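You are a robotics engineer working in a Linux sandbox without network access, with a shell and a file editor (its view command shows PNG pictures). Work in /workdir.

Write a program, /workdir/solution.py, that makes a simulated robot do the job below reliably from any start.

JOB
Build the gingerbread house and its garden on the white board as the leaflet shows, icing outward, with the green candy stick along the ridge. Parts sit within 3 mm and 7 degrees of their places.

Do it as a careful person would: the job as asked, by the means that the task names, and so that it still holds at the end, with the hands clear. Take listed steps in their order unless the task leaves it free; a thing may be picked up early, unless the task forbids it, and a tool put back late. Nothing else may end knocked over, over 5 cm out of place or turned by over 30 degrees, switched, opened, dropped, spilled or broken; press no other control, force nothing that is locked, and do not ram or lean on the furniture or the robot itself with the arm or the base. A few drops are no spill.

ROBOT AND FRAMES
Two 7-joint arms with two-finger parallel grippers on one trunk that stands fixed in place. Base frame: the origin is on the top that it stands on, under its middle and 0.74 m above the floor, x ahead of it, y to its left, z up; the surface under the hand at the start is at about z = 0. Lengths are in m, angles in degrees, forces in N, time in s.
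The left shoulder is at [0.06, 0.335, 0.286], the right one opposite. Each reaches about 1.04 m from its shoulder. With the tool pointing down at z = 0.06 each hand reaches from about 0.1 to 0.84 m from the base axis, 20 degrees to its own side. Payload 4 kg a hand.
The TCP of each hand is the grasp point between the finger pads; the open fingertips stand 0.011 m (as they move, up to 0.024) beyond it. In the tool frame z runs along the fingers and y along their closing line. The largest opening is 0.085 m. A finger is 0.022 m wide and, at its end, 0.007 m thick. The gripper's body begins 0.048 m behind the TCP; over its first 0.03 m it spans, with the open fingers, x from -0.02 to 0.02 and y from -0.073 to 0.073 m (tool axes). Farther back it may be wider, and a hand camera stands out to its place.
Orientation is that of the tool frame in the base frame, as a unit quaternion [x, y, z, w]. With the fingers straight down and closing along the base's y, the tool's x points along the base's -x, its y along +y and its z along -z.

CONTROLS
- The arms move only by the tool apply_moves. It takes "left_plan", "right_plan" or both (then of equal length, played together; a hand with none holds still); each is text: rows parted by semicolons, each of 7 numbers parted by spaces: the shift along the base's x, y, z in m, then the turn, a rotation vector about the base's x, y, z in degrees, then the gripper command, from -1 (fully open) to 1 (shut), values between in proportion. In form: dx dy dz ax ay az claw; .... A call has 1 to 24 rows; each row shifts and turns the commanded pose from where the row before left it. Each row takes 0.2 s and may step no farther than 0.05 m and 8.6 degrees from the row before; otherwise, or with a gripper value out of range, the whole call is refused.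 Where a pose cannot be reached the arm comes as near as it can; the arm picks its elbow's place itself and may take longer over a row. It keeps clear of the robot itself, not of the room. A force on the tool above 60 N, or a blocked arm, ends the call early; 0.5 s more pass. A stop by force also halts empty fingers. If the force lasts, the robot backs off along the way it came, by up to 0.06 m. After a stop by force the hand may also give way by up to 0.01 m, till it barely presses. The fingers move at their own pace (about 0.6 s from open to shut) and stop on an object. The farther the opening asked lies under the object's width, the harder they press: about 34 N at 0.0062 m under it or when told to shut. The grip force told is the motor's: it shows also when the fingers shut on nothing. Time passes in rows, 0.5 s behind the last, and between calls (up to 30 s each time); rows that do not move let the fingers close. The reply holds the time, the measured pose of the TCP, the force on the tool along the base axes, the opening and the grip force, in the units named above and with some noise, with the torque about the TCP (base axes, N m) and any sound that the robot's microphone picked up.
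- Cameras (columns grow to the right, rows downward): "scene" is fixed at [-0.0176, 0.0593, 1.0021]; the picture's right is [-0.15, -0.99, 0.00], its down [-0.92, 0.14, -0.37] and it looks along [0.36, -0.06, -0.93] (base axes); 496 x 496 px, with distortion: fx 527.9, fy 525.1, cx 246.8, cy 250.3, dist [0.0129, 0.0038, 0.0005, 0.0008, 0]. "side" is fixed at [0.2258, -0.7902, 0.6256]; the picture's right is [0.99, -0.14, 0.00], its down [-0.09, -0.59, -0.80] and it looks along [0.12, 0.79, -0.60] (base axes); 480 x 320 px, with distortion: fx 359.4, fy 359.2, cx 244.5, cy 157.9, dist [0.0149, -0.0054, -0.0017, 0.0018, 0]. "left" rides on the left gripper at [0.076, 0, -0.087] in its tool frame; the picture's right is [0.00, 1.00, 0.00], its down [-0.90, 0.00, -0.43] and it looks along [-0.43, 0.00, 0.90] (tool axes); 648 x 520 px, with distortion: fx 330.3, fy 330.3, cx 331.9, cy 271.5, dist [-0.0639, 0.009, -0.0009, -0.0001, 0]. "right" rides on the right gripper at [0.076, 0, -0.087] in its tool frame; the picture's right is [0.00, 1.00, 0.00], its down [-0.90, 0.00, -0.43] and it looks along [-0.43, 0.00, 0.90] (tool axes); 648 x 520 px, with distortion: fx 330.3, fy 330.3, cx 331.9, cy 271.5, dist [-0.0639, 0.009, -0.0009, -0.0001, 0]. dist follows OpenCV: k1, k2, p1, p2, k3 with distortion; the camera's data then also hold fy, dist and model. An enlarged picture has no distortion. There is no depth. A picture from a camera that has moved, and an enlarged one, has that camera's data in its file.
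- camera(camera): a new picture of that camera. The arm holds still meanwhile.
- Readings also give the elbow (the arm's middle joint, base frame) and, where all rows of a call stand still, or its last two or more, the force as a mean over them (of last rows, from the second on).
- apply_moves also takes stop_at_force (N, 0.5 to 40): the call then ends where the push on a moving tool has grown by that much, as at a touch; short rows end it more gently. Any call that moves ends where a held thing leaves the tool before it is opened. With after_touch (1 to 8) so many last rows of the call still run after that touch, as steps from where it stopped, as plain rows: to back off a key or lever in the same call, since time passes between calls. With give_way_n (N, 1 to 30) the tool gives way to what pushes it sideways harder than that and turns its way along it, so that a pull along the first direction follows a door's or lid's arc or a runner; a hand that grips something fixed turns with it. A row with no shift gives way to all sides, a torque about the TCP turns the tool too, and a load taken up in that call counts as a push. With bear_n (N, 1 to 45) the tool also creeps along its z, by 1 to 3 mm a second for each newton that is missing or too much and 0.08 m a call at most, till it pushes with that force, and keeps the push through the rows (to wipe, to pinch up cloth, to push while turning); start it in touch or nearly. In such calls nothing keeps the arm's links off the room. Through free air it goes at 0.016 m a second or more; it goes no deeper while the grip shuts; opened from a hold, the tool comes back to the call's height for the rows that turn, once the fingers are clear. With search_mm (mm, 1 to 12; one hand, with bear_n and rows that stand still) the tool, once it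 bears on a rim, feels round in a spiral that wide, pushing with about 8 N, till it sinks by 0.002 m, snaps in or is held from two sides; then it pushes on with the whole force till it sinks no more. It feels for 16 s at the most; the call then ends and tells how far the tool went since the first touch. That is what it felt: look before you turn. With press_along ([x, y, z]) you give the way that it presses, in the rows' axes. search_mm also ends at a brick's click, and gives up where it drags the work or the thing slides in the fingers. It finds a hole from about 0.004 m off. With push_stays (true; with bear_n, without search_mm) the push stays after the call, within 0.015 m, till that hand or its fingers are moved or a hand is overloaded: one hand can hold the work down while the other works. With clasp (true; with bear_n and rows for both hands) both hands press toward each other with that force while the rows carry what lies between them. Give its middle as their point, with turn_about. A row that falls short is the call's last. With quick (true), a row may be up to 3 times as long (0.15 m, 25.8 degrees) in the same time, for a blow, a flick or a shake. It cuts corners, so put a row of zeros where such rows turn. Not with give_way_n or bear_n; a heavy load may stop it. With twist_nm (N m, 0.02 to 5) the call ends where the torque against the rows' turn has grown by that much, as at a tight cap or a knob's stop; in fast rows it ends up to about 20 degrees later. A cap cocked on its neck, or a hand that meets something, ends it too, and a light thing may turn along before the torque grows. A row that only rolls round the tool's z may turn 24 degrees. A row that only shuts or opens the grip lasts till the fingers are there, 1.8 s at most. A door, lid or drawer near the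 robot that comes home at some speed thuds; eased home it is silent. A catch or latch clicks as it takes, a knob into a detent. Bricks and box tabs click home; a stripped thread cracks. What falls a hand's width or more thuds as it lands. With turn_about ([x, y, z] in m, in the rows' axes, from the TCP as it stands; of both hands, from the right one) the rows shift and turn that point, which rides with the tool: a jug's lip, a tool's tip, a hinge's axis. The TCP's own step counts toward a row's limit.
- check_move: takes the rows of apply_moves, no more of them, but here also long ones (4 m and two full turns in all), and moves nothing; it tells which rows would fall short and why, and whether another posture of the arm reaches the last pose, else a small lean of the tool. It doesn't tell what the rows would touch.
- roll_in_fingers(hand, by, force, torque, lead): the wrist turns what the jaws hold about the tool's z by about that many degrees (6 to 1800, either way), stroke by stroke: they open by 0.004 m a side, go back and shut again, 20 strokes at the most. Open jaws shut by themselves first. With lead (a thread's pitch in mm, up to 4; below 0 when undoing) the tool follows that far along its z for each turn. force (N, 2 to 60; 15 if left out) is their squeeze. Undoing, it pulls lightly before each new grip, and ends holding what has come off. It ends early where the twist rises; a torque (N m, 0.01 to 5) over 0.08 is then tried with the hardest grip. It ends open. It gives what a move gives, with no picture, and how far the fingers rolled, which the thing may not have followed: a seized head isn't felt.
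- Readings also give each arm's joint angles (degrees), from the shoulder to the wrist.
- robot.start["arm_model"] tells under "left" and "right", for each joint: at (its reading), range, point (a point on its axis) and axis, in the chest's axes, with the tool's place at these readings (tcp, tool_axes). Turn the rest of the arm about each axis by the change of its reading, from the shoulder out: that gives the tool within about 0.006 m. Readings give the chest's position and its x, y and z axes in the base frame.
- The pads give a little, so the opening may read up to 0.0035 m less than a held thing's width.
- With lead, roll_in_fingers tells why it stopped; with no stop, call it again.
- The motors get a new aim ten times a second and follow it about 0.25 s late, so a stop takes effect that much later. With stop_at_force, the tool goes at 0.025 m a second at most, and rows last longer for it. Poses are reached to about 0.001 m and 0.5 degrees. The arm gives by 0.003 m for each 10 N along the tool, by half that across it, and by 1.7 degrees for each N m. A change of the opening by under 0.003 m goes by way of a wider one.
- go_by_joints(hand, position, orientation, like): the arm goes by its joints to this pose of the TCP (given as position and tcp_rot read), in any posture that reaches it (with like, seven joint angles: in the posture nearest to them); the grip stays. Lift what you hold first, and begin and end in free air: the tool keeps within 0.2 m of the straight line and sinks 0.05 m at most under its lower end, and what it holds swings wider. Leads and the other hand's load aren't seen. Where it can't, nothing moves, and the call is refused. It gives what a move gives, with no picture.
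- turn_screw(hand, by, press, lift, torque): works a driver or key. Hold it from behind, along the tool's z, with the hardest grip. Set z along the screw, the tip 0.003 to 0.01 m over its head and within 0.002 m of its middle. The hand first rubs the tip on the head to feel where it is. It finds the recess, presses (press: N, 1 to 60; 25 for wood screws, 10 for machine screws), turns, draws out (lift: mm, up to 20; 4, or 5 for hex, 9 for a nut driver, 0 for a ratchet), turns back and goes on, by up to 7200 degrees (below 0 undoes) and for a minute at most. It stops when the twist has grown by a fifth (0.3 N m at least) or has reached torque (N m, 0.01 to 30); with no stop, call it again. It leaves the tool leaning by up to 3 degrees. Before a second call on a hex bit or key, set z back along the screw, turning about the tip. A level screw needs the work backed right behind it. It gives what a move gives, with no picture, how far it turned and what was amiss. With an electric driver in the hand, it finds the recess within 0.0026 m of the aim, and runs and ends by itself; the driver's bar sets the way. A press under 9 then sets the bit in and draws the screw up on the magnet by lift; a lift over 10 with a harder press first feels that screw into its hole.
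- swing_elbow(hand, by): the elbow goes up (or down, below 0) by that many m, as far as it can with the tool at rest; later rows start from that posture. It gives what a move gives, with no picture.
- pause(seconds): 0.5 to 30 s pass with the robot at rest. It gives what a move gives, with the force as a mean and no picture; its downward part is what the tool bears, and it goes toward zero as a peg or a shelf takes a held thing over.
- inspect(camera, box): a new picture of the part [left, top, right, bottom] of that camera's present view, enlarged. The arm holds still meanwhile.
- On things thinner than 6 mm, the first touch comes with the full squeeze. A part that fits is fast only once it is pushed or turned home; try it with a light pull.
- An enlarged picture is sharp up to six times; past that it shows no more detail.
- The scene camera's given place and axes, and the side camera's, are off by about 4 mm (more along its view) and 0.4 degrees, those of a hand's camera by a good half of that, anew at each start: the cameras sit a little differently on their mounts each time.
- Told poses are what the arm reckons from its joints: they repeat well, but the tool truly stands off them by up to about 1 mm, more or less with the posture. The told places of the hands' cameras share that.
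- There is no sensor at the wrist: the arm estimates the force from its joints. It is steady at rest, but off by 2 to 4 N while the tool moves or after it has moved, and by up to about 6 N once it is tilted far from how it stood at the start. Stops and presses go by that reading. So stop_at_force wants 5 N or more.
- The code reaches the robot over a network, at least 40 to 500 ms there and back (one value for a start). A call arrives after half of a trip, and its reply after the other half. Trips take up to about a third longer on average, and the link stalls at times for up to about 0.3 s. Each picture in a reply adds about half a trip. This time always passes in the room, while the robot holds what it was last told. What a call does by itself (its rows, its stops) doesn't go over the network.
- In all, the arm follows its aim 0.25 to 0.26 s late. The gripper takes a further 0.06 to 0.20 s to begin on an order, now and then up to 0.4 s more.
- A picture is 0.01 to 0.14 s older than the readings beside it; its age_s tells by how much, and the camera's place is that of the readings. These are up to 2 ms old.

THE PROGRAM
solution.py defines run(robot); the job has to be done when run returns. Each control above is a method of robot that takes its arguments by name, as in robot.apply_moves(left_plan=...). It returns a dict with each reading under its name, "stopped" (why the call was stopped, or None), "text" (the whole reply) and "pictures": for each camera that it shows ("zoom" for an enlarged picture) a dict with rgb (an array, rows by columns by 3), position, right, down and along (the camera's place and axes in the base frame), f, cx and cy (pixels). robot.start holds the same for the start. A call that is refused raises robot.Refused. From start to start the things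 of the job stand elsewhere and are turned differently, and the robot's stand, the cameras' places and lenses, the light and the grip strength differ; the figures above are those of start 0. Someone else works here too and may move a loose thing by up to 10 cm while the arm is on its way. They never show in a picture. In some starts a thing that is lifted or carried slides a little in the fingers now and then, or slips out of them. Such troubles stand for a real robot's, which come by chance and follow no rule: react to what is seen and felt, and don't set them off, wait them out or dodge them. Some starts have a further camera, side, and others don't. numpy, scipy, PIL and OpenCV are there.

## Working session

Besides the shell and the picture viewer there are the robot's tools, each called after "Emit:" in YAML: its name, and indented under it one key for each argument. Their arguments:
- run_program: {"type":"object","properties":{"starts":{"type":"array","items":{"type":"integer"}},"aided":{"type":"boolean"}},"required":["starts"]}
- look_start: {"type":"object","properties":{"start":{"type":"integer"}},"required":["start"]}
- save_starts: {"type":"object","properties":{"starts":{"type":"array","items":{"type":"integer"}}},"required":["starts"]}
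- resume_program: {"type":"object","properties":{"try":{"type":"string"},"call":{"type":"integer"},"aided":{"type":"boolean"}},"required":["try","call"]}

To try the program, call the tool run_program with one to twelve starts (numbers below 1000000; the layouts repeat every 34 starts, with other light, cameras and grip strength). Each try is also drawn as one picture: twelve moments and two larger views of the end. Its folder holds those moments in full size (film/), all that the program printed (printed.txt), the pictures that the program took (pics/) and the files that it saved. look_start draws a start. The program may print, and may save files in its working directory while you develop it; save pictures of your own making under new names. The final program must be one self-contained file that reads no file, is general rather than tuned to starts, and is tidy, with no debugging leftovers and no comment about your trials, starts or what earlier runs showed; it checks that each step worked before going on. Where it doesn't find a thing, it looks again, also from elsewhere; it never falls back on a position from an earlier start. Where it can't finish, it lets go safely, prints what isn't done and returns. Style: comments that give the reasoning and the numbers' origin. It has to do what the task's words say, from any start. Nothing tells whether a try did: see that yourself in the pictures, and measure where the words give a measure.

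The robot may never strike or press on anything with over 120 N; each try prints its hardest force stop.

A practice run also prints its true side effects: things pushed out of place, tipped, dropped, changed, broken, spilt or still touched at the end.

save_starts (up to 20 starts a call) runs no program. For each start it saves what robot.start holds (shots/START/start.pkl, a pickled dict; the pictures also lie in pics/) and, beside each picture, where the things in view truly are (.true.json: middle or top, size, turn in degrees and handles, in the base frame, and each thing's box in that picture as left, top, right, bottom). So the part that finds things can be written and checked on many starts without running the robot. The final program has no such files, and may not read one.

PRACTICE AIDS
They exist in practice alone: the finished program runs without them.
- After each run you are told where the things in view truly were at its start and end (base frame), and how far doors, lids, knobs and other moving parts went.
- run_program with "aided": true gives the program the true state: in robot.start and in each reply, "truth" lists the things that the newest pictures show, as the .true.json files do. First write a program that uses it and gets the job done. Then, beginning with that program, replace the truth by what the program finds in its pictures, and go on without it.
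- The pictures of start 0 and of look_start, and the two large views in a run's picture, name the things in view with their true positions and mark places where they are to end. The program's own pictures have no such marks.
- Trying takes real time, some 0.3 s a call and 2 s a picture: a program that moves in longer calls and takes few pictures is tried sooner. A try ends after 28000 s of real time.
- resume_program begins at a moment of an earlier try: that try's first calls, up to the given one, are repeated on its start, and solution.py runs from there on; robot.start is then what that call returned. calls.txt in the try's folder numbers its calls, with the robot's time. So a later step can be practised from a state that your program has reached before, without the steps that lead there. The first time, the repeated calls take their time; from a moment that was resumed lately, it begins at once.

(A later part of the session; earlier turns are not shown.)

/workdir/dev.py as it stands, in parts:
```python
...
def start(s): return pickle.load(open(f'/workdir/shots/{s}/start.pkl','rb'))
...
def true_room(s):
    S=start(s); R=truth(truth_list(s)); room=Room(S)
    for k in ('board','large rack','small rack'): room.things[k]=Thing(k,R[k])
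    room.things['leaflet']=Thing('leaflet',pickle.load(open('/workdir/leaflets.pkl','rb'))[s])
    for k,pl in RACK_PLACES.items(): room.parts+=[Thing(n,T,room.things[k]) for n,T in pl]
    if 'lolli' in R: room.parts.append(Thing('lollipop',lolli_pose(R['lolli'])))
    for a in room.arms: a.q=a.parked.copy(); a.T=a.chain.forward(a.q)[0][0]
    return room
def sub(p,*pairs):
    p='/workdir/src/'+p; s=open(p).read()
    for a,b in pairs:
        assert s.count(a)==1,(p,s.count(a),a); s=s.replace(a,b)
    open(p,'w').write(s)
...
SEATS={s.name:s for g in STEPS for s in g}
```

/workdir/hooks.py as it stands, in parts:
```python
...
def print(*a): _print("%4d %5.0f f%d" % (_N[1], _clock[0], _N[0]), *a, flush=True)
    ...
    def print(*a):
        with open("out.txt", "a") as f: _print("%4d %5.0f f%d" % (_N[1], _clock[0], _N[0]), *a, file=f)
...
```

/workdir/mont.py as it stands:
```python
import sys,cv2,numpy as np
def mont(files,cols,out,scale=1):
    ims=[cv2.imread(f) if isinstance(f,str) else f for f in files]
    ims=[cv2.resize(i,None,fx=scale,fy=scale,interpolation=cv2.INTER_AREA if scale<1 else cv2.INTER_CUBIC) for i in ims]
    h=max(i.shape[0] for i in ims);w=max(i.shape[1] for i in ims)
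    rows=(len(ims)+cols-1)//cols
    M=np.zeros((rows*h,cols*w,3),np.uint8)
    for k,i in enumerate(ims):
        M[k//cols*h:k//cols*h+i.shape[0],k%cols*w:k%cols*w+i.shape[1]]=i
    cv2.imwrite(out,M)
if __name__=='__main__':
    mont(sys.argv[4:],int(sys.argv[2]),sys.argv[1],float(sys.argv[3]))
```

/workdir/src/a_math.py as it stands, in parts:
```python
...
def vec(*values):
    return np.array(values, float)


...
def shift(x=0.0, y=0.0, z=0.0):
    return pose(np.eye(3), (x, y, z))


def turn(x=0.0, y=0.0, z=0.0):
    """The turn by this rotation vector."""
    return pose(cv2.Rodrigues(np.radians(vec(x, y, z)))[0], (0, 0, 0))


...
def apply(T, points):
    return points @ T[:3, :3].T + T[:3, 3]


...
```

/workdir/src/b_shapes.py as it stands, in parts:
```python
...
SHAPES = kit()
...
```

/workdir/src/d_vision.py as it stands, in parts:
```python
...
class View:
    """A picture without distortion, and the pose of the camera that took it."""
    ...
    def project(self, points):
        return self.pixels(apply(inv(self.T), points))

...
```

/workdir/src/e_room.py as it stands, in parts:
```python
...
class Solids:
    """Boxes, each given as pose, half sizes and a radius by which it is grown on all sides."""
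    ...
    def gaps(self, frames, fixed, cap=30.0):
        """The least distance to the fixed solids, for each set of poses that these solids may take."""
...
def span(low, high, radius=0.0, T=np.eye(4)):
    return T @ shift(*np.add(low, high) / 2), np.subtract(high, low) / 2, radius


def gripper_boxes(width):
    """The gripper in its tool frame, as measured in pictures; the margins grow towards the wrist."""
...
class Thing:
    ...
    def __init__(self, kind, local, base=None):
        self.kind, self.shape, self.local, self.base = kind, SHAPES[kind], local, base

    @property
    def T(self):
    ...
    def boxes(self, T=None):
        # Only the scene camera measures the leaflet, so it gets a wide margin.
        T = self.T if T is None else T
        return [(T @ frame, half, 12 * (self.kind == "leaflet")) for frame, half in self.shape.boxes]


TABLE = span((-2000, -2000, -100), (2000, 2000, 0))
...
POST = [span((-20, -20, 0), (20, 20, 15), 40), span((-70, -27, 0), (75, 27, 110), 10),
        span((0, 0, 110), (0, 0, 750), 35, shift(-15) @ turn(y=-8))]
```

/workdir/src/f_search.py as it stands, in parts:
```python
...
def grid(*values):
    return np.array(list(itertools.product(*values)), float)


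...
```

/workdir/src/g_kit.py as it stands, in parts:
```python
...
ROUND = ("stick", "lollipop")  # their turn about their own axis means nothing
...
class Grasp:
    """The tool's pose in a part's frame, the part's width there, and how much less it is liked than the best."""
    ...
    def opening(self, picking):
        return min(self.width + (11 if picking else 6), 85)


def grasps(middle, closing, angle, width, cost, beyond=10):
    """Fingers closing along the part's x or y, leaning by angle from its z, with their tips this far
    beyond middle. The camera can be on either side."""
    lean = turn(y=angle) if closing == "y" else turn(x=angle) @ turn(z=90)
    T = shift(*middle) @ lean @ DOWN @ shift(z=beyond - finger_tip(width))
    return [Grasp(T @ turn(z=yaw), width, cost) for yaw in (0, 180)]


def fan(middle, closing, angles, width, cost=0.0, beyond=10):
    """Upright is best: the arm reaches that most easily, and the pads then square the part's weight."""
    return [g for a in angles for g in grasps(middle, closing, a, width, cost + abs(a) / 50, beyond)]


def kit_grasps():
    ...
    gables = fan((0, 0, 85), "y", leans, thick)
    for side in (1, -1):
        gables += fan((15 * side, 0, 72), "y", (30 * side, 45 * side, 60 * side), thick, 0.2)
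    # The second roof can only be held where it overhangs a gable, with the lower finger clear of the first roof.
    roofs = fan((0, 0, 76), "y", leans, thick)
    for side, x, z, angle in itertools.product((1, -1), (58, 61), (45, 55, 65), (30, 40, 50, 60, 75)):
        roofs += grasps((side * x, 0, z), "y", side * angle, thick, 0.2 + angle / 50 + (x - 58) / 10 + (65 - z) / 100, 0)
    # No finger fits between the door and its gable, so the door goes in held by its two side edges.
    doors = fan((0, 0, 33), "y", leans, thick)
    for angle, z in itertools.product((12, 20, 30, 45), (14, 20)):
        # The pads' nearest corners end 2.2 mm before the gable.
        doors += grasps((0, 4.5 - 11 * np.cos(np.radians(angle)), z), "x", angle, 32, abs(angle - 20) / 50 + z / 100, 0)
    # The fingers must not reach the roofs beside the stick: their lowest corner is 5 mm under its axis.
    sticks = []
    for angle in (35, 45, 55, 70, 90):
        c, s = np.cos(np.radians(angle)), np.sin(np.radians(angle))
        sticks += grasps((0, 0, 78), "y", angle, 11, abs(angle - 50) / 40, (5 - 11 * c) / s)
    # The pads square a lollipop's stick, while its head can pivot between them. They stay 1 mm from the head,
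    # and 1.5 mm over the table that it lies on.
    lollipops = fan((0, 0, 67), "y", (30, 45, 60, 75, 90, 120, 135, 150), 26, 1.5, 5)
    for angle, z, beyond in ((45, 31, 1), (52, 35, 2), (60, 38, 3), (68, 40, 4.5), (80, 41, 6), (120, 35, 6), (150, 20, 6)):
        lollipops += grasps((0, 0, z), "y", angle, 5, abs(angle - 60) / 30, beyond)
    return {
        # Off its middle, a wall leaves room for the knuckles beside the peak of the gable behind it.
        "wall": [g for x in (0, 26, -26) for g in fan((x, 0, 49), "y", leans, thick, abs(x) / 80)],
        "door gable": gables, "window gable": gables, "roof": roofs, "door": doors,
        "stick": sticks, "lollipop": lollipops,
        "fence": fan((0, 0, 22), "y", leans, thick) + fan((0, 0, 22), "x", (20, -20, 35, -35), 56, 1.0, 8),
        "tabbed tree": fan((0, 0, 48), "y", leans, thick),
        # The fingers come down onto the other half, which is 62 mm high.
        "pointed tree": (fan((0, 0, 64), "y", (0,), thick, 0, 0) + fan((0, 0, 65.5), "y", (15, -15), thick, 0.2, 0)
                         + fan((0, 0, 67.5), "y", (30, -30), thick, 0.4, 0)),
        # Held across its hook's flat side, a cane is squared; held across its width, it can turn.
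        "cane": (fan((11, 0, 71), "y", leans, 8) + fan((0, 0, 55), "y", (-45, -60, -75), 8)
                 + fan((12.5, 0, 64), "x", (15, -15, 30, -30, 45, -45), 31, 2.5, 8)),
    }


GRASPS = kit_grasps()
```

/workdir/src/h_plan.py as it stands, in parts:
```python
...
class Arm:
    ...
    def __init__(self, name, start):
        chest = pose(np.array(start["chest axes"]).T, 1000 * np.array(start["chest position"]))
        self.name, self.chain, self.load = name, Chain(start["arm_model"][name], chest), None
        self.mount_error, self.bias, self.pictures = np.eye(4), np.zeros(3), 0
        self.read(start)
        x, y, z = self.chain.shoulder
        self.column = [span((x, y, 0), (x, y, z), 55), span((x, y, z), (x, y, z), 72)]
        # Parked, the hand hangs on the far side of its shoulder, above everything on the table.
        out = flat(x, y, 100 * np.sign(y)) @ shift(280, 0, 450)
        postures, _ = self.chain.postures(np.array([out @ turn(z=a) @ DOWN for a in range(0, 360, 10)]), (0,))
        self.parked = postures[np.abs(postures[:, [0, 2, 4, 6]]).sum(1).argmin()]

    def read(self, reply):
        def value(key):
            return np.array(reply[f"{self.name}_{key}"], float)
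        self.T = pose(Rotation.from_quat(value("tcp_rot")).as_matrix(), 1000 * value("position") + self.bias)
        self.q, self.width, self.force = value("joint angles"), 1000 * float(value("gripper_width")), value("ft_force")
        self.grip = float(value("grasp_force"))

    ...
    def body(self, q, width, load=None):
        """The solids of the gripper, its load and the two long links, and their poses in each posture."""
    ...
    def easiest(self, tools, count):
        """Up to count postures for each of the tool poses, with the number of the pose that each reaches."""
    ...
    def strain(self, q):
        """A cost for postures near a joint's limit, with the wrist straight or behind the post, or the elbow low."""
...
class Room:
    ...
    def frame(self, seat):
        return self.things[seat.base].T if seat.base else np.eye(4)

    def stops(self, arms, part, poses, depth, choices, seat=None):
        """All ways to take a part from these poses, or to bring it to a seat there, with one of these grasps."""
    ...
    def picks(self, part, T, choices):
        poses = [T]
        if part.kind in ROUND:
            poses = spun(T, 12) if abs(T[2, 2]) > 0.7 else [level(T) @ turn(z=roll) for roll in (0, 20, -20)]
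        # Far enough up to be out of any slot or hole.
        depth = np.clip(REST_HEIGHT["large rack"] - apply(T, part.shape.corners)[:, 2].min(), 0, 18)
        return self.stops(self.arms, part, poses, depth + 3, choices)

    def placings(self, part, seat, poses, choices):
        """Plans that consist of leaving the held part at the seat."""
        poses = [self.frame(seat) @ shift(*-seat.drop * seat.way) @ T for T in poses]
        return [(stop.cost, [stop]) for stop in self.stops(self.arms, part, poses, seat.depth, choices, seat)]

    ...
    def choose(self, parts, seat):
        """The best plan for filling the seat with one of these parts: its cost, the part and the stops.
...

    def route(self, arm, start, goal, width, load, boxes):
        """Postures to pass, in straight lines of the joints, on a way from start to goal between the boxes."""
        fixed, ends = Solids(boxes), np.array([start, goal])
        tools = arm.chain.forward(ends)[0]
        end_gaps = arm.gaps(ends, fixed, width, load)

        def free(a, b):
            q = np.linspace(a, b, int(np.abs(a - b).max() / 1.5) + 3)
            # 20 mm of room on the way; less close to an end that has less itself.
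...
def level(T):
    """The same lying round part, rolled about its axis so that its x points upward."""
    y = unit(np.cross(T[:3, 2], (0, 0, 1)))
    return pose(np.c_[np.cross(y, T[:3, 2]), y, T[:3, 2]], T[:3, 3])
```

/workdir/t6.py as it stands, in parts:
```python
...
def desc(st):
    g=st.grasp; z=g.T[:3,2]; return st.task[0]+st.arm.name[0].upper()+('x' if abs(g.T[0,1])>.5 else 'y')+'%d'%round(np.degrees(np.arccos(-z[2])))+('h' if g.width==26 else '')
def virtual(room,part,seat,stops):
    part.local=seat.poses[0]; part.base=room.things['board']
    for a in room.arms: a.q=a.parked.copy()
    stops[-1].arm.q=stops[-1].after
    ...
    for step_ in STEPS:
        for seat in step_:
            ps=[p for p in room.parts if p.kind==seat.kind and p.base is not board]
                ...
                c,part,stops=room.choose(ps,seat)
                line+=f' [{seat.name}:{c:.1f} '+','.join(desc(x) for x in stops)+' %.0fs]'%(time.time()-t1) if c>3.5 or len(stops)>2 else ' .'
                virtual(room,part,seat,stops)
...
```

```bash
cd /workdir && python - <<'E'
from dev import *
ims=[]
for s,cam in ((16,'scene'),(16,'side'),(6,'scene'),(17,'scene')):
    ims.append(start(s)['pictures'][cam]['rgb'][:,:,::-1].copy())
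mont(ims,4,'v/a.png',0.8)
E
```

```text
(no output)
```

View /workdir/v/a.png

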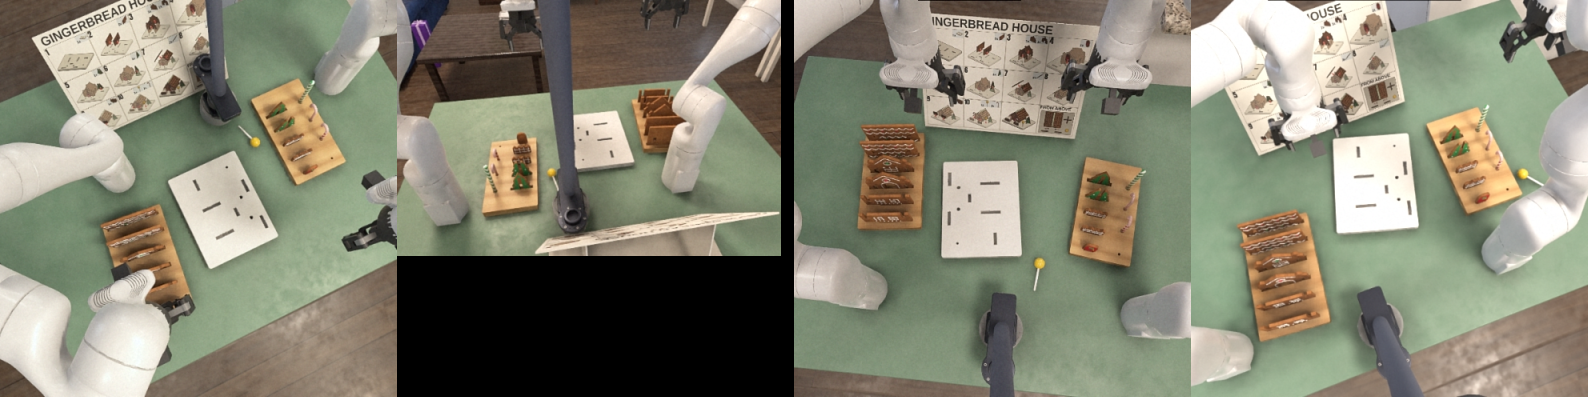

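```bash
cd /workdir && export OMP_NUM_THREADS=1 OPENBLAS_NUM_THREADS=1; python - <<'E'
from dev import *
sub('g_kit.py',('''        # Held across its hook's flat side, a cane is squared; held across its width, it can turn.
        "cane": (fan((11, 0, 71), "y", leans, 8) + fan((0, 0, 55), "y", (-45, -60, -75), 8)
                 + fan((12.5, 0, 64), "x", (15, -15, 30, -30, 45, -45), 31, 2.5, 8)),''','''        # The roof leaves no room for a finger behind a cane, so it goes in held across its hook.
        "cane": fan((11, 0, 71), "y", leans, 8) + fan((12.5, 0, 64), "x", (8, -8) + leans[1:], 31, 0.3, 8),'''))
E
cat > t10.py <<'E'
from dev import *
from t6 import desc
def named(room,without): return [('table',[TABLE]),('post',POST),('colL',room.arms[0].column),('colR',room.arms[1].column)]+[(t.kind,t.boxes()) for t in list(room.things.values())+room.parts if t is not without]
def blockers(room,T,width,without=None):
    S=Solids(gripper_boxes(width)); out=[]
    for n,b in named(room,without):
        g=np.min(S.gaps(np.array([T@shift(z=-d) for d in (0,20,60)])[:,None]@S.T,Solids(b)))
        if g<2: out.append('%s %.0f'%(n,g))
    return out
def why(room,part,poses,picking,grs=None):
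    for g in grs or GRASPS[part.kind]:
        for P in poses:
            T=P@g.T; b=blockers(room,T,g.opening(picking),part); z=g.T[:3,2]
            ik=[]
            for a in room.arms:
                q,_=a.easiest(T[None],1)
                if len(q):
                    so,fr=a.body(q,20); L=Solids(list(zip(so.T,so.half,so.radius))[-2:])
                    ik.append('%s %.1f'%(a.name[0],a.strain(q)[0])+''.join(' %s'%n for n,bb in named(room,part) if L.gaps(fr[:,-2:],Solids(bb))[0]<0))
            print('  ',('x' if abs(g.T[0,1])>.5 else 'y'),g.width,z.round(2),'camup' if T[2,0]>0 else 'camdn',b,ik)
def upto(s,name):
    room=true_room(s); board=room.things['board']
    for seat in SEATS.values():
        part=[p for p in room.parts if p.kind==seat.kind and p.base is not board][0]
        if seat.name==name: return room,part,seat
        part.local=seat.poses[0]; part.base=board
if __name__=='__main__':
  for s,name in ((5,'lollipop'),(23,'lollipop'),(11,'left fence'),(18,'door'),(24,'right cane')):
    room,part,seat=upto(s,name); p=room.picks(part,part.T,GRASPS[part.kind]); pl=room.placings(part,seat,seat.poses,GRASPS[part.kind])
    print(s,name,part.T[:3,3].round(),part.T[:3,2].round(2),len(p),len(pl))
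    if not p: why(room,part,[level(part.T) if part.kind in ROUND else part.T],True,GRASPS[part.kind][::1][:18])
    elif not pl: why(room,part,[room.frame(seat)@seat.poses[0]],False,[g for g in GRASPS[part.kind] if name=='left fence' or abs(g.T[0,1])>.5][:26:1])
E
python t10.py
```

```text
5 lollipop [  53. -449.    2.] [0.8  0.58 0.16] 0 157
   y 26 [-0.5   0.   -0.87] camdn ['table -11', 'colR -14', 'small rack -21'] ['l 0.0', 'r 2.2']
   y 26 [-0.5   0.   -0.87] camup ['colR -14'] ['l 0.0']
   y 26 [-0.71  0.   -0.71] camdn ['colR -17'] ['l 0.0']
   y 26 [-0.71  0.   -0.71] camup ['colR -17'] ['l 0.0']
   y 26 [-0.87  0.   -0.5 ] camdn ['colR -29'] ['l 0.0']
   y 26 [-0.87  0.   -0.5 ] camup ['colR -29'] ['l 0.0']
   y 26 [-0.97  0.   -0.26] camdn ['colR -37'] []
   y 26 [-0.97  0.   -0.26] camup ['colR -37'] []
   y 26 [-1.  0. -0.] camup ['colR -32'] []
   y 26 [-1.  0. -0.] camdn ['colR -32'] []
   y 26 [-0.87  0.    0.5 ] camup ['colR -11'] []
   y 26 [-0.87  0.    0.5 ] camdn ['colR -11'] []
   y 26 [-0.71  0.    0.71] camup ['colR -7'] ['r 2.9']
   y 26 [-0.71  0.    0.71] camdn ['table -18', 'colR -7'] ['r 2.9']
   y 26 [-0.5   0.    0.87] camup ['table -13', 'colR -3'] ['r 2.1']
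   y 26 [-0.5   0.    0.87] camdn ['table -51', 'colR -3'] ['r 2.1']
   y 5 [-0.71  0.   -0.71] camdn ['table 1', 'colR -35'] ['l 0.0']
   y 5 [-0.71  0.   -0.71] camup ['table 1', 'colR -35'] ['l 0.0']
23 lollipop [ 99. -58.   2.] [0.51 0.85 0.16] 0 215
   y 26 [-0.5   0.   -0.87] camdn ['table -11', 'board -31', 'wall -8', 'window gable -20', 'roof -27', 'tabbed tree -15', 'pointed tree -23'] ['r 0.0']
   y 26 [-0.5   0.   -0.87] camup ['wall -8', 'window gable -20', 'roof -27', 'pointed tree -2'] ['r 0.2']
   y 26 [-0.71  0.   -0.71] camdn ['wall -0', 'window gable -9', 'roof -18', 'pointed tree -0'] ['r 0.0']
   y 26 [-0.71  0.   -0.71] camup ['wall -0', 'window gable -9', 'roof -18'] ['r 0.2']
   y 26 [-0.87  0.   -0.5 ] camdn ['roof -15', 'roof -6', 'stick -8'] ['r 0.0']
   y 26 [-0.87  0.   -0.5 ] camup ['roof -15', 'roof -4', 'stick -8'] ['r 0.2']
   y 26 [-0.97  0.   -0.26] camdn ['post -5'] ['l 0.7', 'r 0.0']
   y 26 [-0.97  0.   -0.26] camup ['post -5'] ['l 0.7', 'r 0.2']
   y 26 [-1.  0. -0.] camup ['post -23'] ['l 0.0', 'r 1.1']
   y 26 [-1.  0. -0.] camdn ['post -23'] ['l 0.0', 'r 1.1']
   y 26 [-0.87  0.    0.5 ] camup ['post -37'] ['l 0.6 post']
   y 26 [-0.87  0.    0.5 ] camdn ['post -37'] ['l 0.3']
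   y 26 [-0.71  0.    0.71] camup ['post -31', 'colR -9'] ['l 0.8 post']
   y 26 [-0.71  0.    0.71] camdn ['table -18', 'post -31', 'colR -9'] ['l 0.6 post']
   y 26 [-0.5   0.    0.87] camup ['table -13', 'post -28', 'colR -1'] ['l 1.1 post colR']
   y 26 [-0.5   0.    0.87] camdn ['table -51', 'post -28', 'colR -1'] ['l 1.1 post colR']
   y 5 [-0.71  0.   -0.71] camdn ['table 1', 'post 0', 'window gable -1', 'roof -10', 'roof -10', 'stick -16'] ['r 0.0']
   y 5 [-0.71  0.   -0.71] camup ['table 1', 'post 0', 'window gable 1', 'roof -10', 'roof -10', 'stick -16'] ['r 0.2']
11 left fence [ 241. -335.   22.] [0. 0. 1.] 23 0
   y 6.6 [ 0.  0. -1.] camdn ['roof -4'] ['l 0.0']
   y 6.6 [ 0.  0. -1.] camup ['roof -4'] ['l 0.0']
   y 6.6 [-0.26  0.   -0.97] camup ['roof -12', 'stick -2'] ['l 0.0', 'r 1.3']
   y 6.6 [-0.26  0.   -0.97] camdn ['roof -12', 'stick -2'] ['l 0.0', 'r 1.0']
   y 6.6 [ 0.26  0.   -0.97] camdn ['colR -4', 'roof 1'] ['l 0.0']
   y 6.6 [ 0.26  0.   -0.97] camup ['roof 1'] ['l 0.0']
   y 6.6 [-0.5   0.   -0.87] camup ['door gable -9', 'roof -14', 'roof -5', 'stick -15'] ['l 0.0', 'r 0.2']
   y 6.6 [-0.5   0.   -0.87] camdn ['door gable -9', 'roof -14', 'roof -5', 'stick -15'] ['l 0.0', 'r 0.0']
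   y 6.6 [ 0.5   0.   -0.87] camdn ['colR -56', 'roof 1'] ['l 0.0 colR']
   y 6.6 [ 0.5   0.   -0.87] camup ['colR -56', 'roof 1'] ['l 0.0 colR']
   y 6.6 [-0.71  0.   -0.71] camup ['door gable -9', 'roof -1', 'roof -13', 'stick -3'] ['l 0.0', 'r 0.2']
   y 6.6 [-0.71  0.   -0.71] camdn ['door gable -9', 'roof -1', 'roof -13', 'stick -3'] ['l 0.0', 'r 0.0']
   y 6.6 [ 0.71  0.   -0.71] camdn ['colR -76', 'roof 1'] ['l 0.3 colR']
   y 6.6 [ 0.71  0.   -0.71] camup ['colR -76', 'roof 1'] ['l 0.3 colR']
   y 6.6 [-0.87  0.   -0.5 ] camup ['leaflet -29', 'door gable -9', 'roof -18', 'door -4'] ['l 0.0 leaflet', 'r 0.2 leaflet']
   y 6.6 [-0.87  0.   -0.5 ] camdn ['table -4', 'board -24', 'leaflet -29', 'door gable -9', 'roof -18', 'door -4'] ['l 0.0 leaflet', 'r 0.0 leaflet']
   y 6.6 [ 0.87  0.   -0.5 ] camdn ['table -4', 'colR -67'] ['l 0.8 post colR']
   y 6.6 [ 0.87  0.   -0.5 ] camup ['colR -67'] ['l 0.8 post colR']
   x 56 [ 0.    0.34 -0.94] camdn [] ['l 0.0']
   x 56 [ 0.    0.34 -0.94] camup [] ['l 1.3']
   x 56 [ 0.   -0.34 -0.94] camup ['roof -11', 'roof -3', 'stick -2'] ['l 0.2']
   x 56 [ 0.   -0.34 -0.94] camdn ['roof -14', 'roof -3', 'stick -2'] ['l 0.2']
   x 56 [ 0.    0.57 -0.82] camdn ['fence -2'] []
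   x 56 [ 0.    0.57 -0.82] camup [] []
   x 56 [ 0.   -0.57 -0.82] camup ['wall -2', 'door gable -11', 'roof -30', 'roof -13', 'stick -16'] ['l 0.2', 'r 1.2']
   x 56 [ 0.   -0.57 -0.82] camdn ['wall -16', 'door gable -11', 'window gable -15', 'roof -38', 'roof -13', 'stick -16'] ['l 0.2', 'r 0.8']
18 door [ 145. -335.   22.] [0. 0. 1.] 0 77
   y 6.6 [ 0.  0. -1.] camdn ['colR -43'] ['l 0.6 post colR']
   y 6.6 [ 0.  0. -1.] camup ['colR -43'] ['l 0.0 colR']
   y 6.6 [-0.26  0.   -0.97] camup ['colR -37'] []
   y 6.6 [-0.26  0.   -0.97] camdn ['colR -35'] []
   y 6.6 [ 0.26  0.   -0.97] camdn ['colR -34'] ['l 0.2 post']
   y 6.6 [ 0.26  0.   -0.97] camup ['colR -37'] ['l 0.0']
   y 6.6 [-0.5   0.   -0.87] camup ['colR -21'] []
   y 6.6 [-0.5   0.   -0.87] camdn ['colR -21'] []
   y 6.6 [ 0.5   0.   -0.87] camdn ['colR -21'] ['l 0.2 post']
   y 6.6 [ 0.5   0.   -0.87] camup ['colR -21'] ['l 0.2 post']
   y 6.6 [-0.71  0.   -0.71] camup ['colR -9'] []
   y 6.6 [-0.71  0.   -0.71] camdn ['colR -9'] []
   y 6.6 [ 0.71  0.   -0.71] camdn ['colR -8'] ['l 0.2 post']
   y 6.6 [ 0.71  0.   -0.71] camup ['colR -8'] ['l 0.2 post']
   y 6.6 [-0.87  0.   -0.5 ] camup ['colR -6', 'cane -0'] ['r 1.0']
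   y 6.6 [-0.87  0.   -0.5 ] camdn ['colR -6', 'cane -0'] ['r 0.7']
   y 6.6 [ 0.87  0.   -0.5 ] camdn ['colR -6', 'board -11', 'wall -25', 'door gable -9', 'window gable -11'] ['l 0.2 post', 'r 1.1']
   y 6.6 [ 0.87  0.   -0.5 ] camup ['colR -6'] ['l 0.0', 'r 1.4']
24 right cane [ 245. -539.    4.] [0.04 0.   1.  ] 69 6
```

```bash
cd /workdir && export OMP_NUM_THREADS=1 OPENBLAS_NUM_THREADS=1; python - <<'E'
from dev import *
sub('g_kit.py',
('''    doors = fan((0, 0, 33), "y", leans, thick)
''','''    doors = fan((0, 0, 33), "y", leans, thick) + fan((0, 0, 22), "x", (0, -15, -30, -45), 32, 0.5, 4)
'''),
('''    lollipops = fan((0, 0, 67), "y", (30, 45, 60, 75, 90, 120, 135, 150), 26, 1.5, 5)
''','''    lollipops = []
    for angle, twist in itertools.product((30, 45, 60, 75, 90, 105, 120, 135), (0, 35, -35)):
        lollipops += [Grasp(shift(z=67) @ turn(x=twist) @ g.T, 26, 1.5 + abs(twist) / 70)
                      for g in grasps((0, 0, 0), "y", angle, 26, 0, 5)]
'''),
('''        "fence": fan((0, 0, 22), "y", leans, thick) + fan((0, 0, 22), "x", (20, -20, 35, -35), 56, 1.0, 8),
''','''        # Off its middle, a fence leaves room for the fingers' links beside the roof.
        "fence": ([g for x, z in ((0, 22), (14, 26), (-14, 26)) for g in fan((x, 0, z), "y", leans, thick, abs(x) / 40)]
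                  + fan((0, 0, 22), "x", (0, 20, -20, 35, -35), 56, 1.0, 8)),
'''))
sub('h_plan.py',('''span((x, y, 0), (x, y, z), 55), span((x, y, z), (x, y, z), 72)]''','''span((x, y, 0), (x, y, z), 50), span((x, y, z), (x, y, z), 68)]'''),
('''    def route(self''','''    def order(self, seats):
        """The seats of a step that leaves their order free: last comes the one that suffers least from the others."""
        parts = [part for part in self.parts if part.kind == seats[0].kind and not part.seat]
        if len(seats) != 2 or len(parts) != 2:
            return seats
        costs, before = [], (parts[0].local, parts[0].base)
        for first, last in (seats, seats[::-1]):
            parts[0].local, parts[0].base = first.poses[0], self.things[first.base]
            try:
                costs.append(self.choose(parts[1:], last)[0])
            except Failed:
                costs.append(np.inf)
        parts[0].local, parts[0].base = before
        return seats if costs[0] <= costs[1] else seats[::-1]

    def route(self'''))
sub('e_room.py',('''self.kind, self.shape, self.local, self.base = kind, SHAPES[kind], local, base
''','''self.kind, self.shape, self.local, self.base = kind, SHAPES[kind], local, base
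        self.seat = None  # its place in the leaflet, once it is there
'''))
s=open('t6.py').read()
s=s.replace("for seat in step_:","for seat in room.order(step_):").replace("part.base=room.things['board']","part.base=room.things['board']; part.seat=seat").replace("if c>3.5 or len(stops)>2","if c>4.5 or len(stops)>4 or 'h' in desc(stops[-1]) or 'o' in [x.task[0] for x in stops]")
open('t6.py','w').write(s)
E
(timeout 550 python t6.py $(seq 0 16) > o1.txt 2>&1 &  timeout 550 python t6.py $(seq 17 33) > o2.txt 2>&1; wait); cat o1.txt o2.txt | sed 's/ \.//g'
```

```text
0: [lollipop:3.2 tLy78h,lLy78h 1s] 6s
1: 6s
2: 6s
3: 4s
4: [door:5.7 tLx15,lLx15,tRx20,lRx20 1s] 5s
5: [lollipop:4.7 tRy45h,lRy45h 2s] 8s
6: [lollipop:2.1 tRy45h,lRy45h 1s] 6s
7: [right cane:6.4 tLy30,lLy30,tLx30,lLx30 1s] 6s
8: [lollipop:5.4 tLy75h,lLy75h,tRy60,lRy60 12s] 16s
9: [lollipop:2.2 tLy45h,lLy45h 0s] 4s
10: [lollipop:2.3 tRy45h,lRy45h 1s] 6s
11: [door:5.0 tLy15,lLy15,tLx12,lLx12 1s] [lollipop:4.4 tRy55h,lRy55h 3s] 7s
12: [lollipop:2.6 tRy78h,lRy78h 1s] 8s
13: [door:4.9 tRy30,lRy30,tLx20,lLx20 1s] [lollipop:3.2 tLy78h,lLy78h 1s] 6s
14: 5s
15: [lollipop:2.5 tRy30h,lRy30h 0s] 5s
16: 7s
17: [door:5.6 tLy30,lLy30,tLx20,lLx20 1s] 7s
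18: [door:7.4 tRx45,lRx45,tLx20,lLx20 2s] 15s
19: [lollipop:2.9 tRy78h,lRy78h 0s] 6s
20: [lollipop:3.0 tLy60h,lLy60h 1s] 5s
21: [lollipop:3.1 tLy75h,lLy75h 1s] 6s
22: 6s
23: !!lollipop(0s) 17s
24: [door:4.5 tRy30,lRy30,tLx20,lLx20 1s] !!right cane(1s) 8s
25: [door:5.9 tLx15,lLx15,tRx20,lRx20,tLx30,lLx30 2s] !!right roof(0s) 6s
26: [lollipop:5.0 tRy135h,lRy135h,tRy60,lRy60 3s] 8s
27: [lollipop:3.4 tRy55h,lRy55h 0s] 5s
28: [door:5.2 tLy30,lLy30,tLx20,lLx20 1s] [right cane:4.7 tRx45,lRx45,tLx30,lLx30 1s] 7s
29: 5s
30: 7s
31: !!left fence(0s) 5s
32: 5s
33: [lollipop:4.3 tLy75h,lLy75h 3s] 9s
```

```bash
cd /workdir && export OMP_NUM_THREADS=1 OPENBLAS_NUM_THREADS=1; cat > t13.py <<'E'
from t10 import *
import collections
cnt=lambda L:dict(collections.Counter(desc(x) for x in L))
for s,name in ((23,'lollipop'),(24,'right cane'),(25,'right roof'),(31,'left fence')):
    room,part,seat=upto(s,name); p=room.picks(part,part.T,GRASPS[part.kind]); pl=room.placings(part,seat,seat.poses,GRASPS[part.kind])
    print(s,name,part.T[:3,3].round(),(room.frame(seat)@seat.poses[0])[:3,3].round(),len(p),len(pl),cnt([x[1][0] for x in pl]) if len(pl)<20 else '', 'leaflet',room.things['leaflet'].T[:2,3].round())
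    if name=='lollipop': why(room,part,[level(part.T)],True,GRASPS[part.kind][12:30])
    if name=='right cane': why(room,part,[room.frame(seat)@seat.poses[0]],False,[g for g in GRASPS[part.kind] if g.width>20 and g.T[1,2]>0])
    if name=='right roof': why(room,part,[room.frame(seat)@seat.poses[0]],False,[g for g in GRASPS[part.kind][18:] if not blockers(room,room.frame(seat)@seat.poses[0]@g.T,12,part) or 0][:10] or GRASPS['roof'][38:48]+GRASPS['roof'][98:108])
    if name=='left fence': why(room,part,[room.frame(seat)@seat.poses[0]],False,[g for g in GRASPS[part.kind] if len(blockers(room,room.frame(seat)@seat.poses[0]@g.T,g.width+6,part))<2][:14])
E
python t13.py
```

```text
23 lollipop [ 99. -58.   2.] [356. 134.   5.] 0 401  leaflet [571. 122.]
   y 26 [-0.87  0.   -0.5 ] camdn ['roof -15', 'roof -6', 'stick -8'] ['r 0.0']
   y 26 [-0.87  0.   -0.5 ] camup ['roof -15', 'roof -4', 'stick -8'] ['r 0.2']
   y 26 [-0.87  0.29 -0.41] camdn ['post -25'] ['r 0.0']
   y 26 [-0.87  0.29 -0.41] camup ['post -25'] ['r 0.2 post']
   y 26 [-0.87 -0.29 -0.41] camdn ['wall -23', 'window gable -27', 'roof -25', 'roof -36', 'stick -29'] ['l 0.0', 'r 0.0']
   y 26 [-0.87 -0.29 -0.41] camup ['wall -2', 'window gable -25', 'roof -25', 'roof -32', 'stick -25'] ['l 0.0', 'r 0.2']
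   y 26 [-0.97  0.   -0.26] camdn ['post -5'] ['l 0.7', 'r 0.0']
   y 26 [-0.97  0.   -0.26] camup ['post -5'] ['l 0.7', 'r 0.2']
   y 26 [-0.97  0.15 -0.21] camdn ['post -30'] ['l 1.0', 'r 0.0']
   y 26 [-0.97  0.15 -0.21] camup ['post -30'] ['l 1.0', 'r 0.2 post']
   y 26 [-0.97 -0.15 -0.21] camdn ['post -1', 'window gable -32', 'roof -19', 'roof -42', 'stick -25'] ['l 0.0', 'r 0.2']
   y 26 [-0.97 -0.15 -0.21] camup ['post -9', 'roof -15', 'roof -9', 'stick -11'] ['l 0.0', 'r 0.2']
   y 26 [-1.  0. -0.] camup ['post -23'] ['l 0.0', 'r 1.1']
   y 26 [-1.  0. -0.] camdn ['post -23'] ['l 0.0', 'r 1.1']
   y 26 [-1.  0. -0.] camup ['post -29'] ['l 0.2 post', 'r 1.1']
   y 26 [-1.  0. -0.] camdn ['post -29'] ['l 0.0', 'r 1.1']
   y 26 [-1. -0. -0.] camup ['post -22', 'window gable -6', 'roof -20', 'roof -19', 'stick -19'] ['l 0.0', 'r 1.1']
   y 26 [-1. -0. -0.] camdn ['post -26'] ['l 0.0', 'r 1.1']
24 right cane [ 245. -539.    4.] [ 319. -250.    5.] 69 6 {'lLx15': 6} leaflet [ 530. -297.]
   x 31 [ 0.    0.14 -0.99] camdn ['roof -0'] ['l 0.0']
   x 31 [ 0.    0.14 -0.99] camup ['roof -0'] ['l 0.0']
   x 31 [ 0.    0.26 -0.97] camdn [] ['l 0.0']
   x 31 [ 0.    0.26 -0.97] camup [] ['l 0.0']
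   x 31 [ 0.    0.5  -0.87] camdn [] ['l 0.0 colR']
   x 31 [ 0.    0.5  -0.87] camup [] ['l 0.0 colR']
   x 31 [ 0.    0.71 -0.71] camdn ['colR -67'] ['l 0.0 colR']
   x 31 [ 0.    0.71 -0.71] camup ['colR -67'] ['l 0.0 colR']
   x 31 [ 0.    0.87 -0.5 ] camdn ['colR -61'] ['l 0.2 colR']
   x 31 [ 0.    0.87 -0.5 ] camup ['colR -61'] ['l 0.2 colR']
25 right roof [411. 198.  11.] [252. -11.  64.] 580 0 {} leaflet [506.   3.]
   y 6.6 [-0.5   0.   -0.87] camup ['window gable 2', 'roof -7'] ['r 0.6']
   y 6.6 [-0.5   0.   -0.87] camdn ['window gable 2', 'roof -7'] ['r 0.6']
   y 6.6 [-0.64  0.   -0.77] camup ['colL -40', 'roof -2'] ['r 0.4 colL']
   y 6.6 [-0.64  0.   -0.77] camdn ['colL -40', 'roof -2'] ['r 0.4 colL']
   y 6.6 [-0.77  0.   -0.64] camup ['colL -94'] ['r 1.4 colL']
   y 6.6 [-0.77  0.   -0.64] camdn ['colL -94'] ['r 0.6 post colL']
   y 6.6 [-0.87  0.   -0.5 ] camup ['colL -87'] []
   y 6.6 [-0.87  0.   -0.5 ] camdn ['colL -87'] []
   y 6.6 [-0.97  0.   -0.26] camup ['colL -23'] []
   y 6.6 [-0.97  0.   -0.26] camdn ['colL -23'] []
   y 6.6 [ 0.5   0.   -0.87] camdn ['colR -11', 'door gable 2', 'roof -7'] ['l 0.5 colR']
   y 6.6 [ 0.5   0.   -0.87] camup ['colR -11', 'door gable 2', 'roof -7'] ['l 0.5 colR']
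   y 6.6 [ 0.64  0.   -0.77] camdn ['colR -69', 'roof -2'] ['l 0.5 post colR']
   y 6.6 [ 0.64  0.   -0.77] camup ['colR -69', 'roof -2'] ['l 0.5 colR']
   y 6.6 [ 0.77  0.   -0.64] camdn ['colR -105'] ['l 1.7 post colR']
   y 6.6 [ 0.77  0.   -0.64] camup ['colR -105'] ['l 1.7 post colR']
   y 6.6 [ 0.87  0.   -0.5 ] camdn ['colR -65'] []
   y 6.6 [ 0.87  0.   -0.5 ] camup ['colR -65'] []
   y 6.6 [ 0.97  0.   -0.26] camdn ['colR -6'] []
   y 6.6 [ 0.97  0.   -0.26] camup ['colR -15'] []
31 left fence [ 265. -236.   22.] [126.  -2.  20.] 173 0 {} leaflet [565.  68.]
   y 6.6 [ 0.  0. -1.] camdn ['roof -4'] ['l 0.0', 'r 0.1']
   y 6.6 [ 0.  0. -1.] camup ['roof -4'] ['l 0.0', 'r 0.1']
   y 6.6 [ 0.87  0.   -0.5 ] camup ['post -63'] ['l 2.3 post', 'r 2.7 post']
   y 6.6 [ 0.  0. -1.] camdn ['roof -9'] ['l 0.0', 'r 0.0']
   y 6.6 [ 0.  0. -1.] camup ['roof -9'] ['l 0.0', 'r 0.0']
   y 6.6 [-0.26  0.   -0.97] camup ['roof -2'] ['l 0.0', 'r 0.0']
   y 6.6 [-0.26  0.   -0.97] camdn ['roof -2'] ['l 0.0', 'r 0.0']
   y 6.6 [ 0.26  0.   -0.97] camdn ['post -29'] ['l 0.7 post', 'r 0.3 post']
   y 6.6 [ 0.26  0.   -0.97] camup ['post -18'] ['l 0.7 post', 'r 0.3 post']
   y 6.6 [ 0.5   0.   -0.87] camdn ['post -57'] ['l 1.4 post', 'r 1.1 post']
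   y 6.6 [ 0.5   0.   -0.87] camup ['post -57'] ['l 1.4 post', 'r 1.1 post']
   y 6.6 [ 0.71  0.   -0.71] camdn ['post -61'] ['l 2.0 post', 'r 1.9 post']
   y 6.6 [ 0.71  0.   -0.71] camup ['post -61'] ['l 2.0 post', 'r 2.3 post']
   y 6.6 [ 0.87  0.   -0.5 ] camup ['post -63'] ['l 2.4 post', 'r 2.8 post']
```

```bash
cd /workdir && export OMP_NUM_THREADS=1 OPENBLAS_NUM_THREADS=1; cat > t14.py <<'E'
from t10 import *
room,part,seat=upto(25,'right roof'); P=room.frame(seat)@seat.poses[0]
house=Solids([b for t in room.parts if t.base is room.things['board'] and 'tree' not in t.kind for b in t.boxes()])
S=Solids(gripper_boxes(12.6))
for x in (58,61,64,67):
    print('x',x)
    for z in (10,20,30,45,55,65):
        print('  z',z,[ '%d:%.1f'%(a,np.min(S.gaps(np.array([P@grasps((x,0,z),'y',a,6.6,0,0)[0].T@shift(z=-d) for d in (0,10,30,60)])[:,None]@S.T,house))) for a in (15,20,25,30,35,40,50,60,75,90)])
def draw(v,boxes,im,sc):
    for T,h,r in boxes:
        c=grid((-1,1),(-1,1),(-1,1)); p=v.project(apply(T,c*(h+r)))*sc
        for i in range(8):
            for j in range(i):
                if np.abs(c[i]-c[j]).sum()==2: cv2.line(im,p[i].astype(int),p[j].astype(int),(0,255,255),1)
ims=[]
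for s,cam in ((16,'side'),(0,'side'),(31,'side'),(31,'scene'),(23,'side'),(23,'scene')):
    v=View(start(s)['pictures'][cam]); im=cv2.resize(v.rgb[:,:,::-1].astype(np.uint8),None,fx=4,fy=4,interpolation=cv2.INTER_CUBIC); draw(v,POST[1:],im,4)
    p=v.project(vec(0,0,70))*4; ims.append(cv2.getRectSubPix(im,(520,480),tuple(p)))
mont(ims,3,'v/a.png')
E
python t14.py
```

```text
x 58
  z 10 ['15:-10.8', '20:-7.7', '25:-7.7', '30:-7.2', '35:-6.3', '40:-5.4', '50:-4.0', '60:-2.9', '75:-1.7', '90:0.7']
  z 20 ['15:-11.4', '20:-7.7', '25:-7.7', '30:-7.7', '35:-7.7', '40:-7.4', '50:-6.3', '60:-6.3', '75:-4.2', '90:-2.0']
  z 30 ['15:-13.9', '20:-8.6', '25:-3.4', '30:-2.6', '35:-2.7', '40:-2.7', '50:-2.7', '60:-2.7', '75:-2.4', '90:-2.0']
  z 45 ['15:-17.3', '20:-13.8', '25:-9.7', '30:-5.8', '35:-2.0', '40:1.7', '50:4.2', '60:5.4', '75:4.9', '90:2.3']
  z 55 ['15:-9.3', '20:-8.2', '25:-6.7', '30:-5.8', '35:-4.5', '40:-1.9', '50:4.2', '60:5.4', '75:7.5', '90:9.7']
  z 65 ['15:-10.8', '20:-9.3', '25:-9.2', '30:-6.8', '35:-4.5', '40:-2.1', '50:2.3', '60:5.4', '75:7.5', '90:9.7']
x 61
  z 10 ['15:-7.9', '20:-6.5', '25:-5.6', '30:-4.8', '35:-4.1', '40:-3.5', '50:-2.5', '60:-1.7', '75:0.6', '90:1.2']
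  z 20 ['15:-8.5', '20:-7.7', '25:-7.3', '30:-6.8', '35:-6.2', '40:-5.5', '50:-4.5', '60:-3.3', '75:-1.2', '90:1.0']
  z 30 ['15:-11.1', '20:-5.8', '25:-1.3', '30:-1.1', '35:-1.0', '40:-0.8', '50:-0.4', '60:-0.1', '75:0.5', '90:1.0']
  z 45 ['15:-14.9', '20:-10.9', '25:-7.0', '30:-3.2', '35:0.5', '40:4.0', '50:7.2', '60:7.8', '75:5.9', '90:4.5']
  z 55 ['15:-8.5', '20:-6.3', '25:-5.4', '30:-4.3', '35:-2.4', '40:1.1', '50:7.2', '60:8.4', '75:10.5', '90:12.7']
  z 65 ['15:-9.3', '20:-8.8', '25:-6.5', '30:-4.2', '35:-2.0', '40:0.2', '50:4.2', '60:7.8', '75:10.5', '90:12.7']
x 64
  z 10 ['15:-5.0', '20:-3.8', '25:-3.1', '30:-2.5', '35:-2.0', '40:-1.6', '50:-0.8', '60:1.1', '75:2.0', '90:4.0']
  z 20 ['15:-6.1', '20:-5.3', '25:-4.7', '30:-4.0', '35:-3.3', '40:-2.5', '50:-1.5', '60:-0.3', '75:1.8', '90:4.0']
  z 30 ['15:-8.2', '20:-3.0', '25:-0.0', '30:0.4', '35:0.8', '40:1.1', '50:1.9', '60:2.5', '75:3.4', '90:4.0']
  z 45 ['15:-12.0', '20:-8.1', '25:-4.3', '30:-0.6', '35:2.9', '40:6.3', '50:10.2', '60:10.1', '75:7.9', '90:6.1']
  z 55 ['15:-6.0', '20:-5.3', '25:-4.2', '30:-2.8', '35:0.6', '40:4.1', '50:10.2', '60:11.4', '75:13.5', '90:14.0']
  z 65 ['15:-8.2', '20:-6.0', '25:-3.8', '30:-1.6', '35:0.5', '40:2.5', '50:6.1', '60:9.3', '75:12.8', '90:14.7']
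x 67
  z 10 ['15:-2.1', '20:-1.1', '25:-0.6', '30:-0.2', '35:0.1', '40:0.5', '50:2.2', '60:3.1', '75:4.9', '90:7.0']
  z 20 ['15:-3.8', '20:-2.3', '25:-1.7', '30:-1.0', '35:-0.3', '40:0.5', '50:1.5', '60:2.7', '75:4.8', '90:7.0']
  z 30 ['15:-5.3', '20:-0.2', '25:1.3', '30:1.9', '35:2.5', '40:3.1', '50:4.2', '60:5.1', '75:6.3', '90:7.0']
  z 45 ['15:-9.1', '20:-5.3', '25:-1.6', '30:2.0', '35:5.4', '40:8.7', '50:13.2', '60:12.6', '75:10.4', '90:8.4']
  z 55 ['15:-5.3', '20:-4.2', '25:-2.9', '30:-0.0', '35:3.6', '40:7.1', '50:13.2', '60:14.4', '75:16.5', '90:15.7']
  z 65 ['15:-5.3', '20:-3.1', '25:-1.0', '30:1.0', '35:2.9', '40:4.8', '50:8.0', '60:10.8', '75:13.6', '90:14.8']
```

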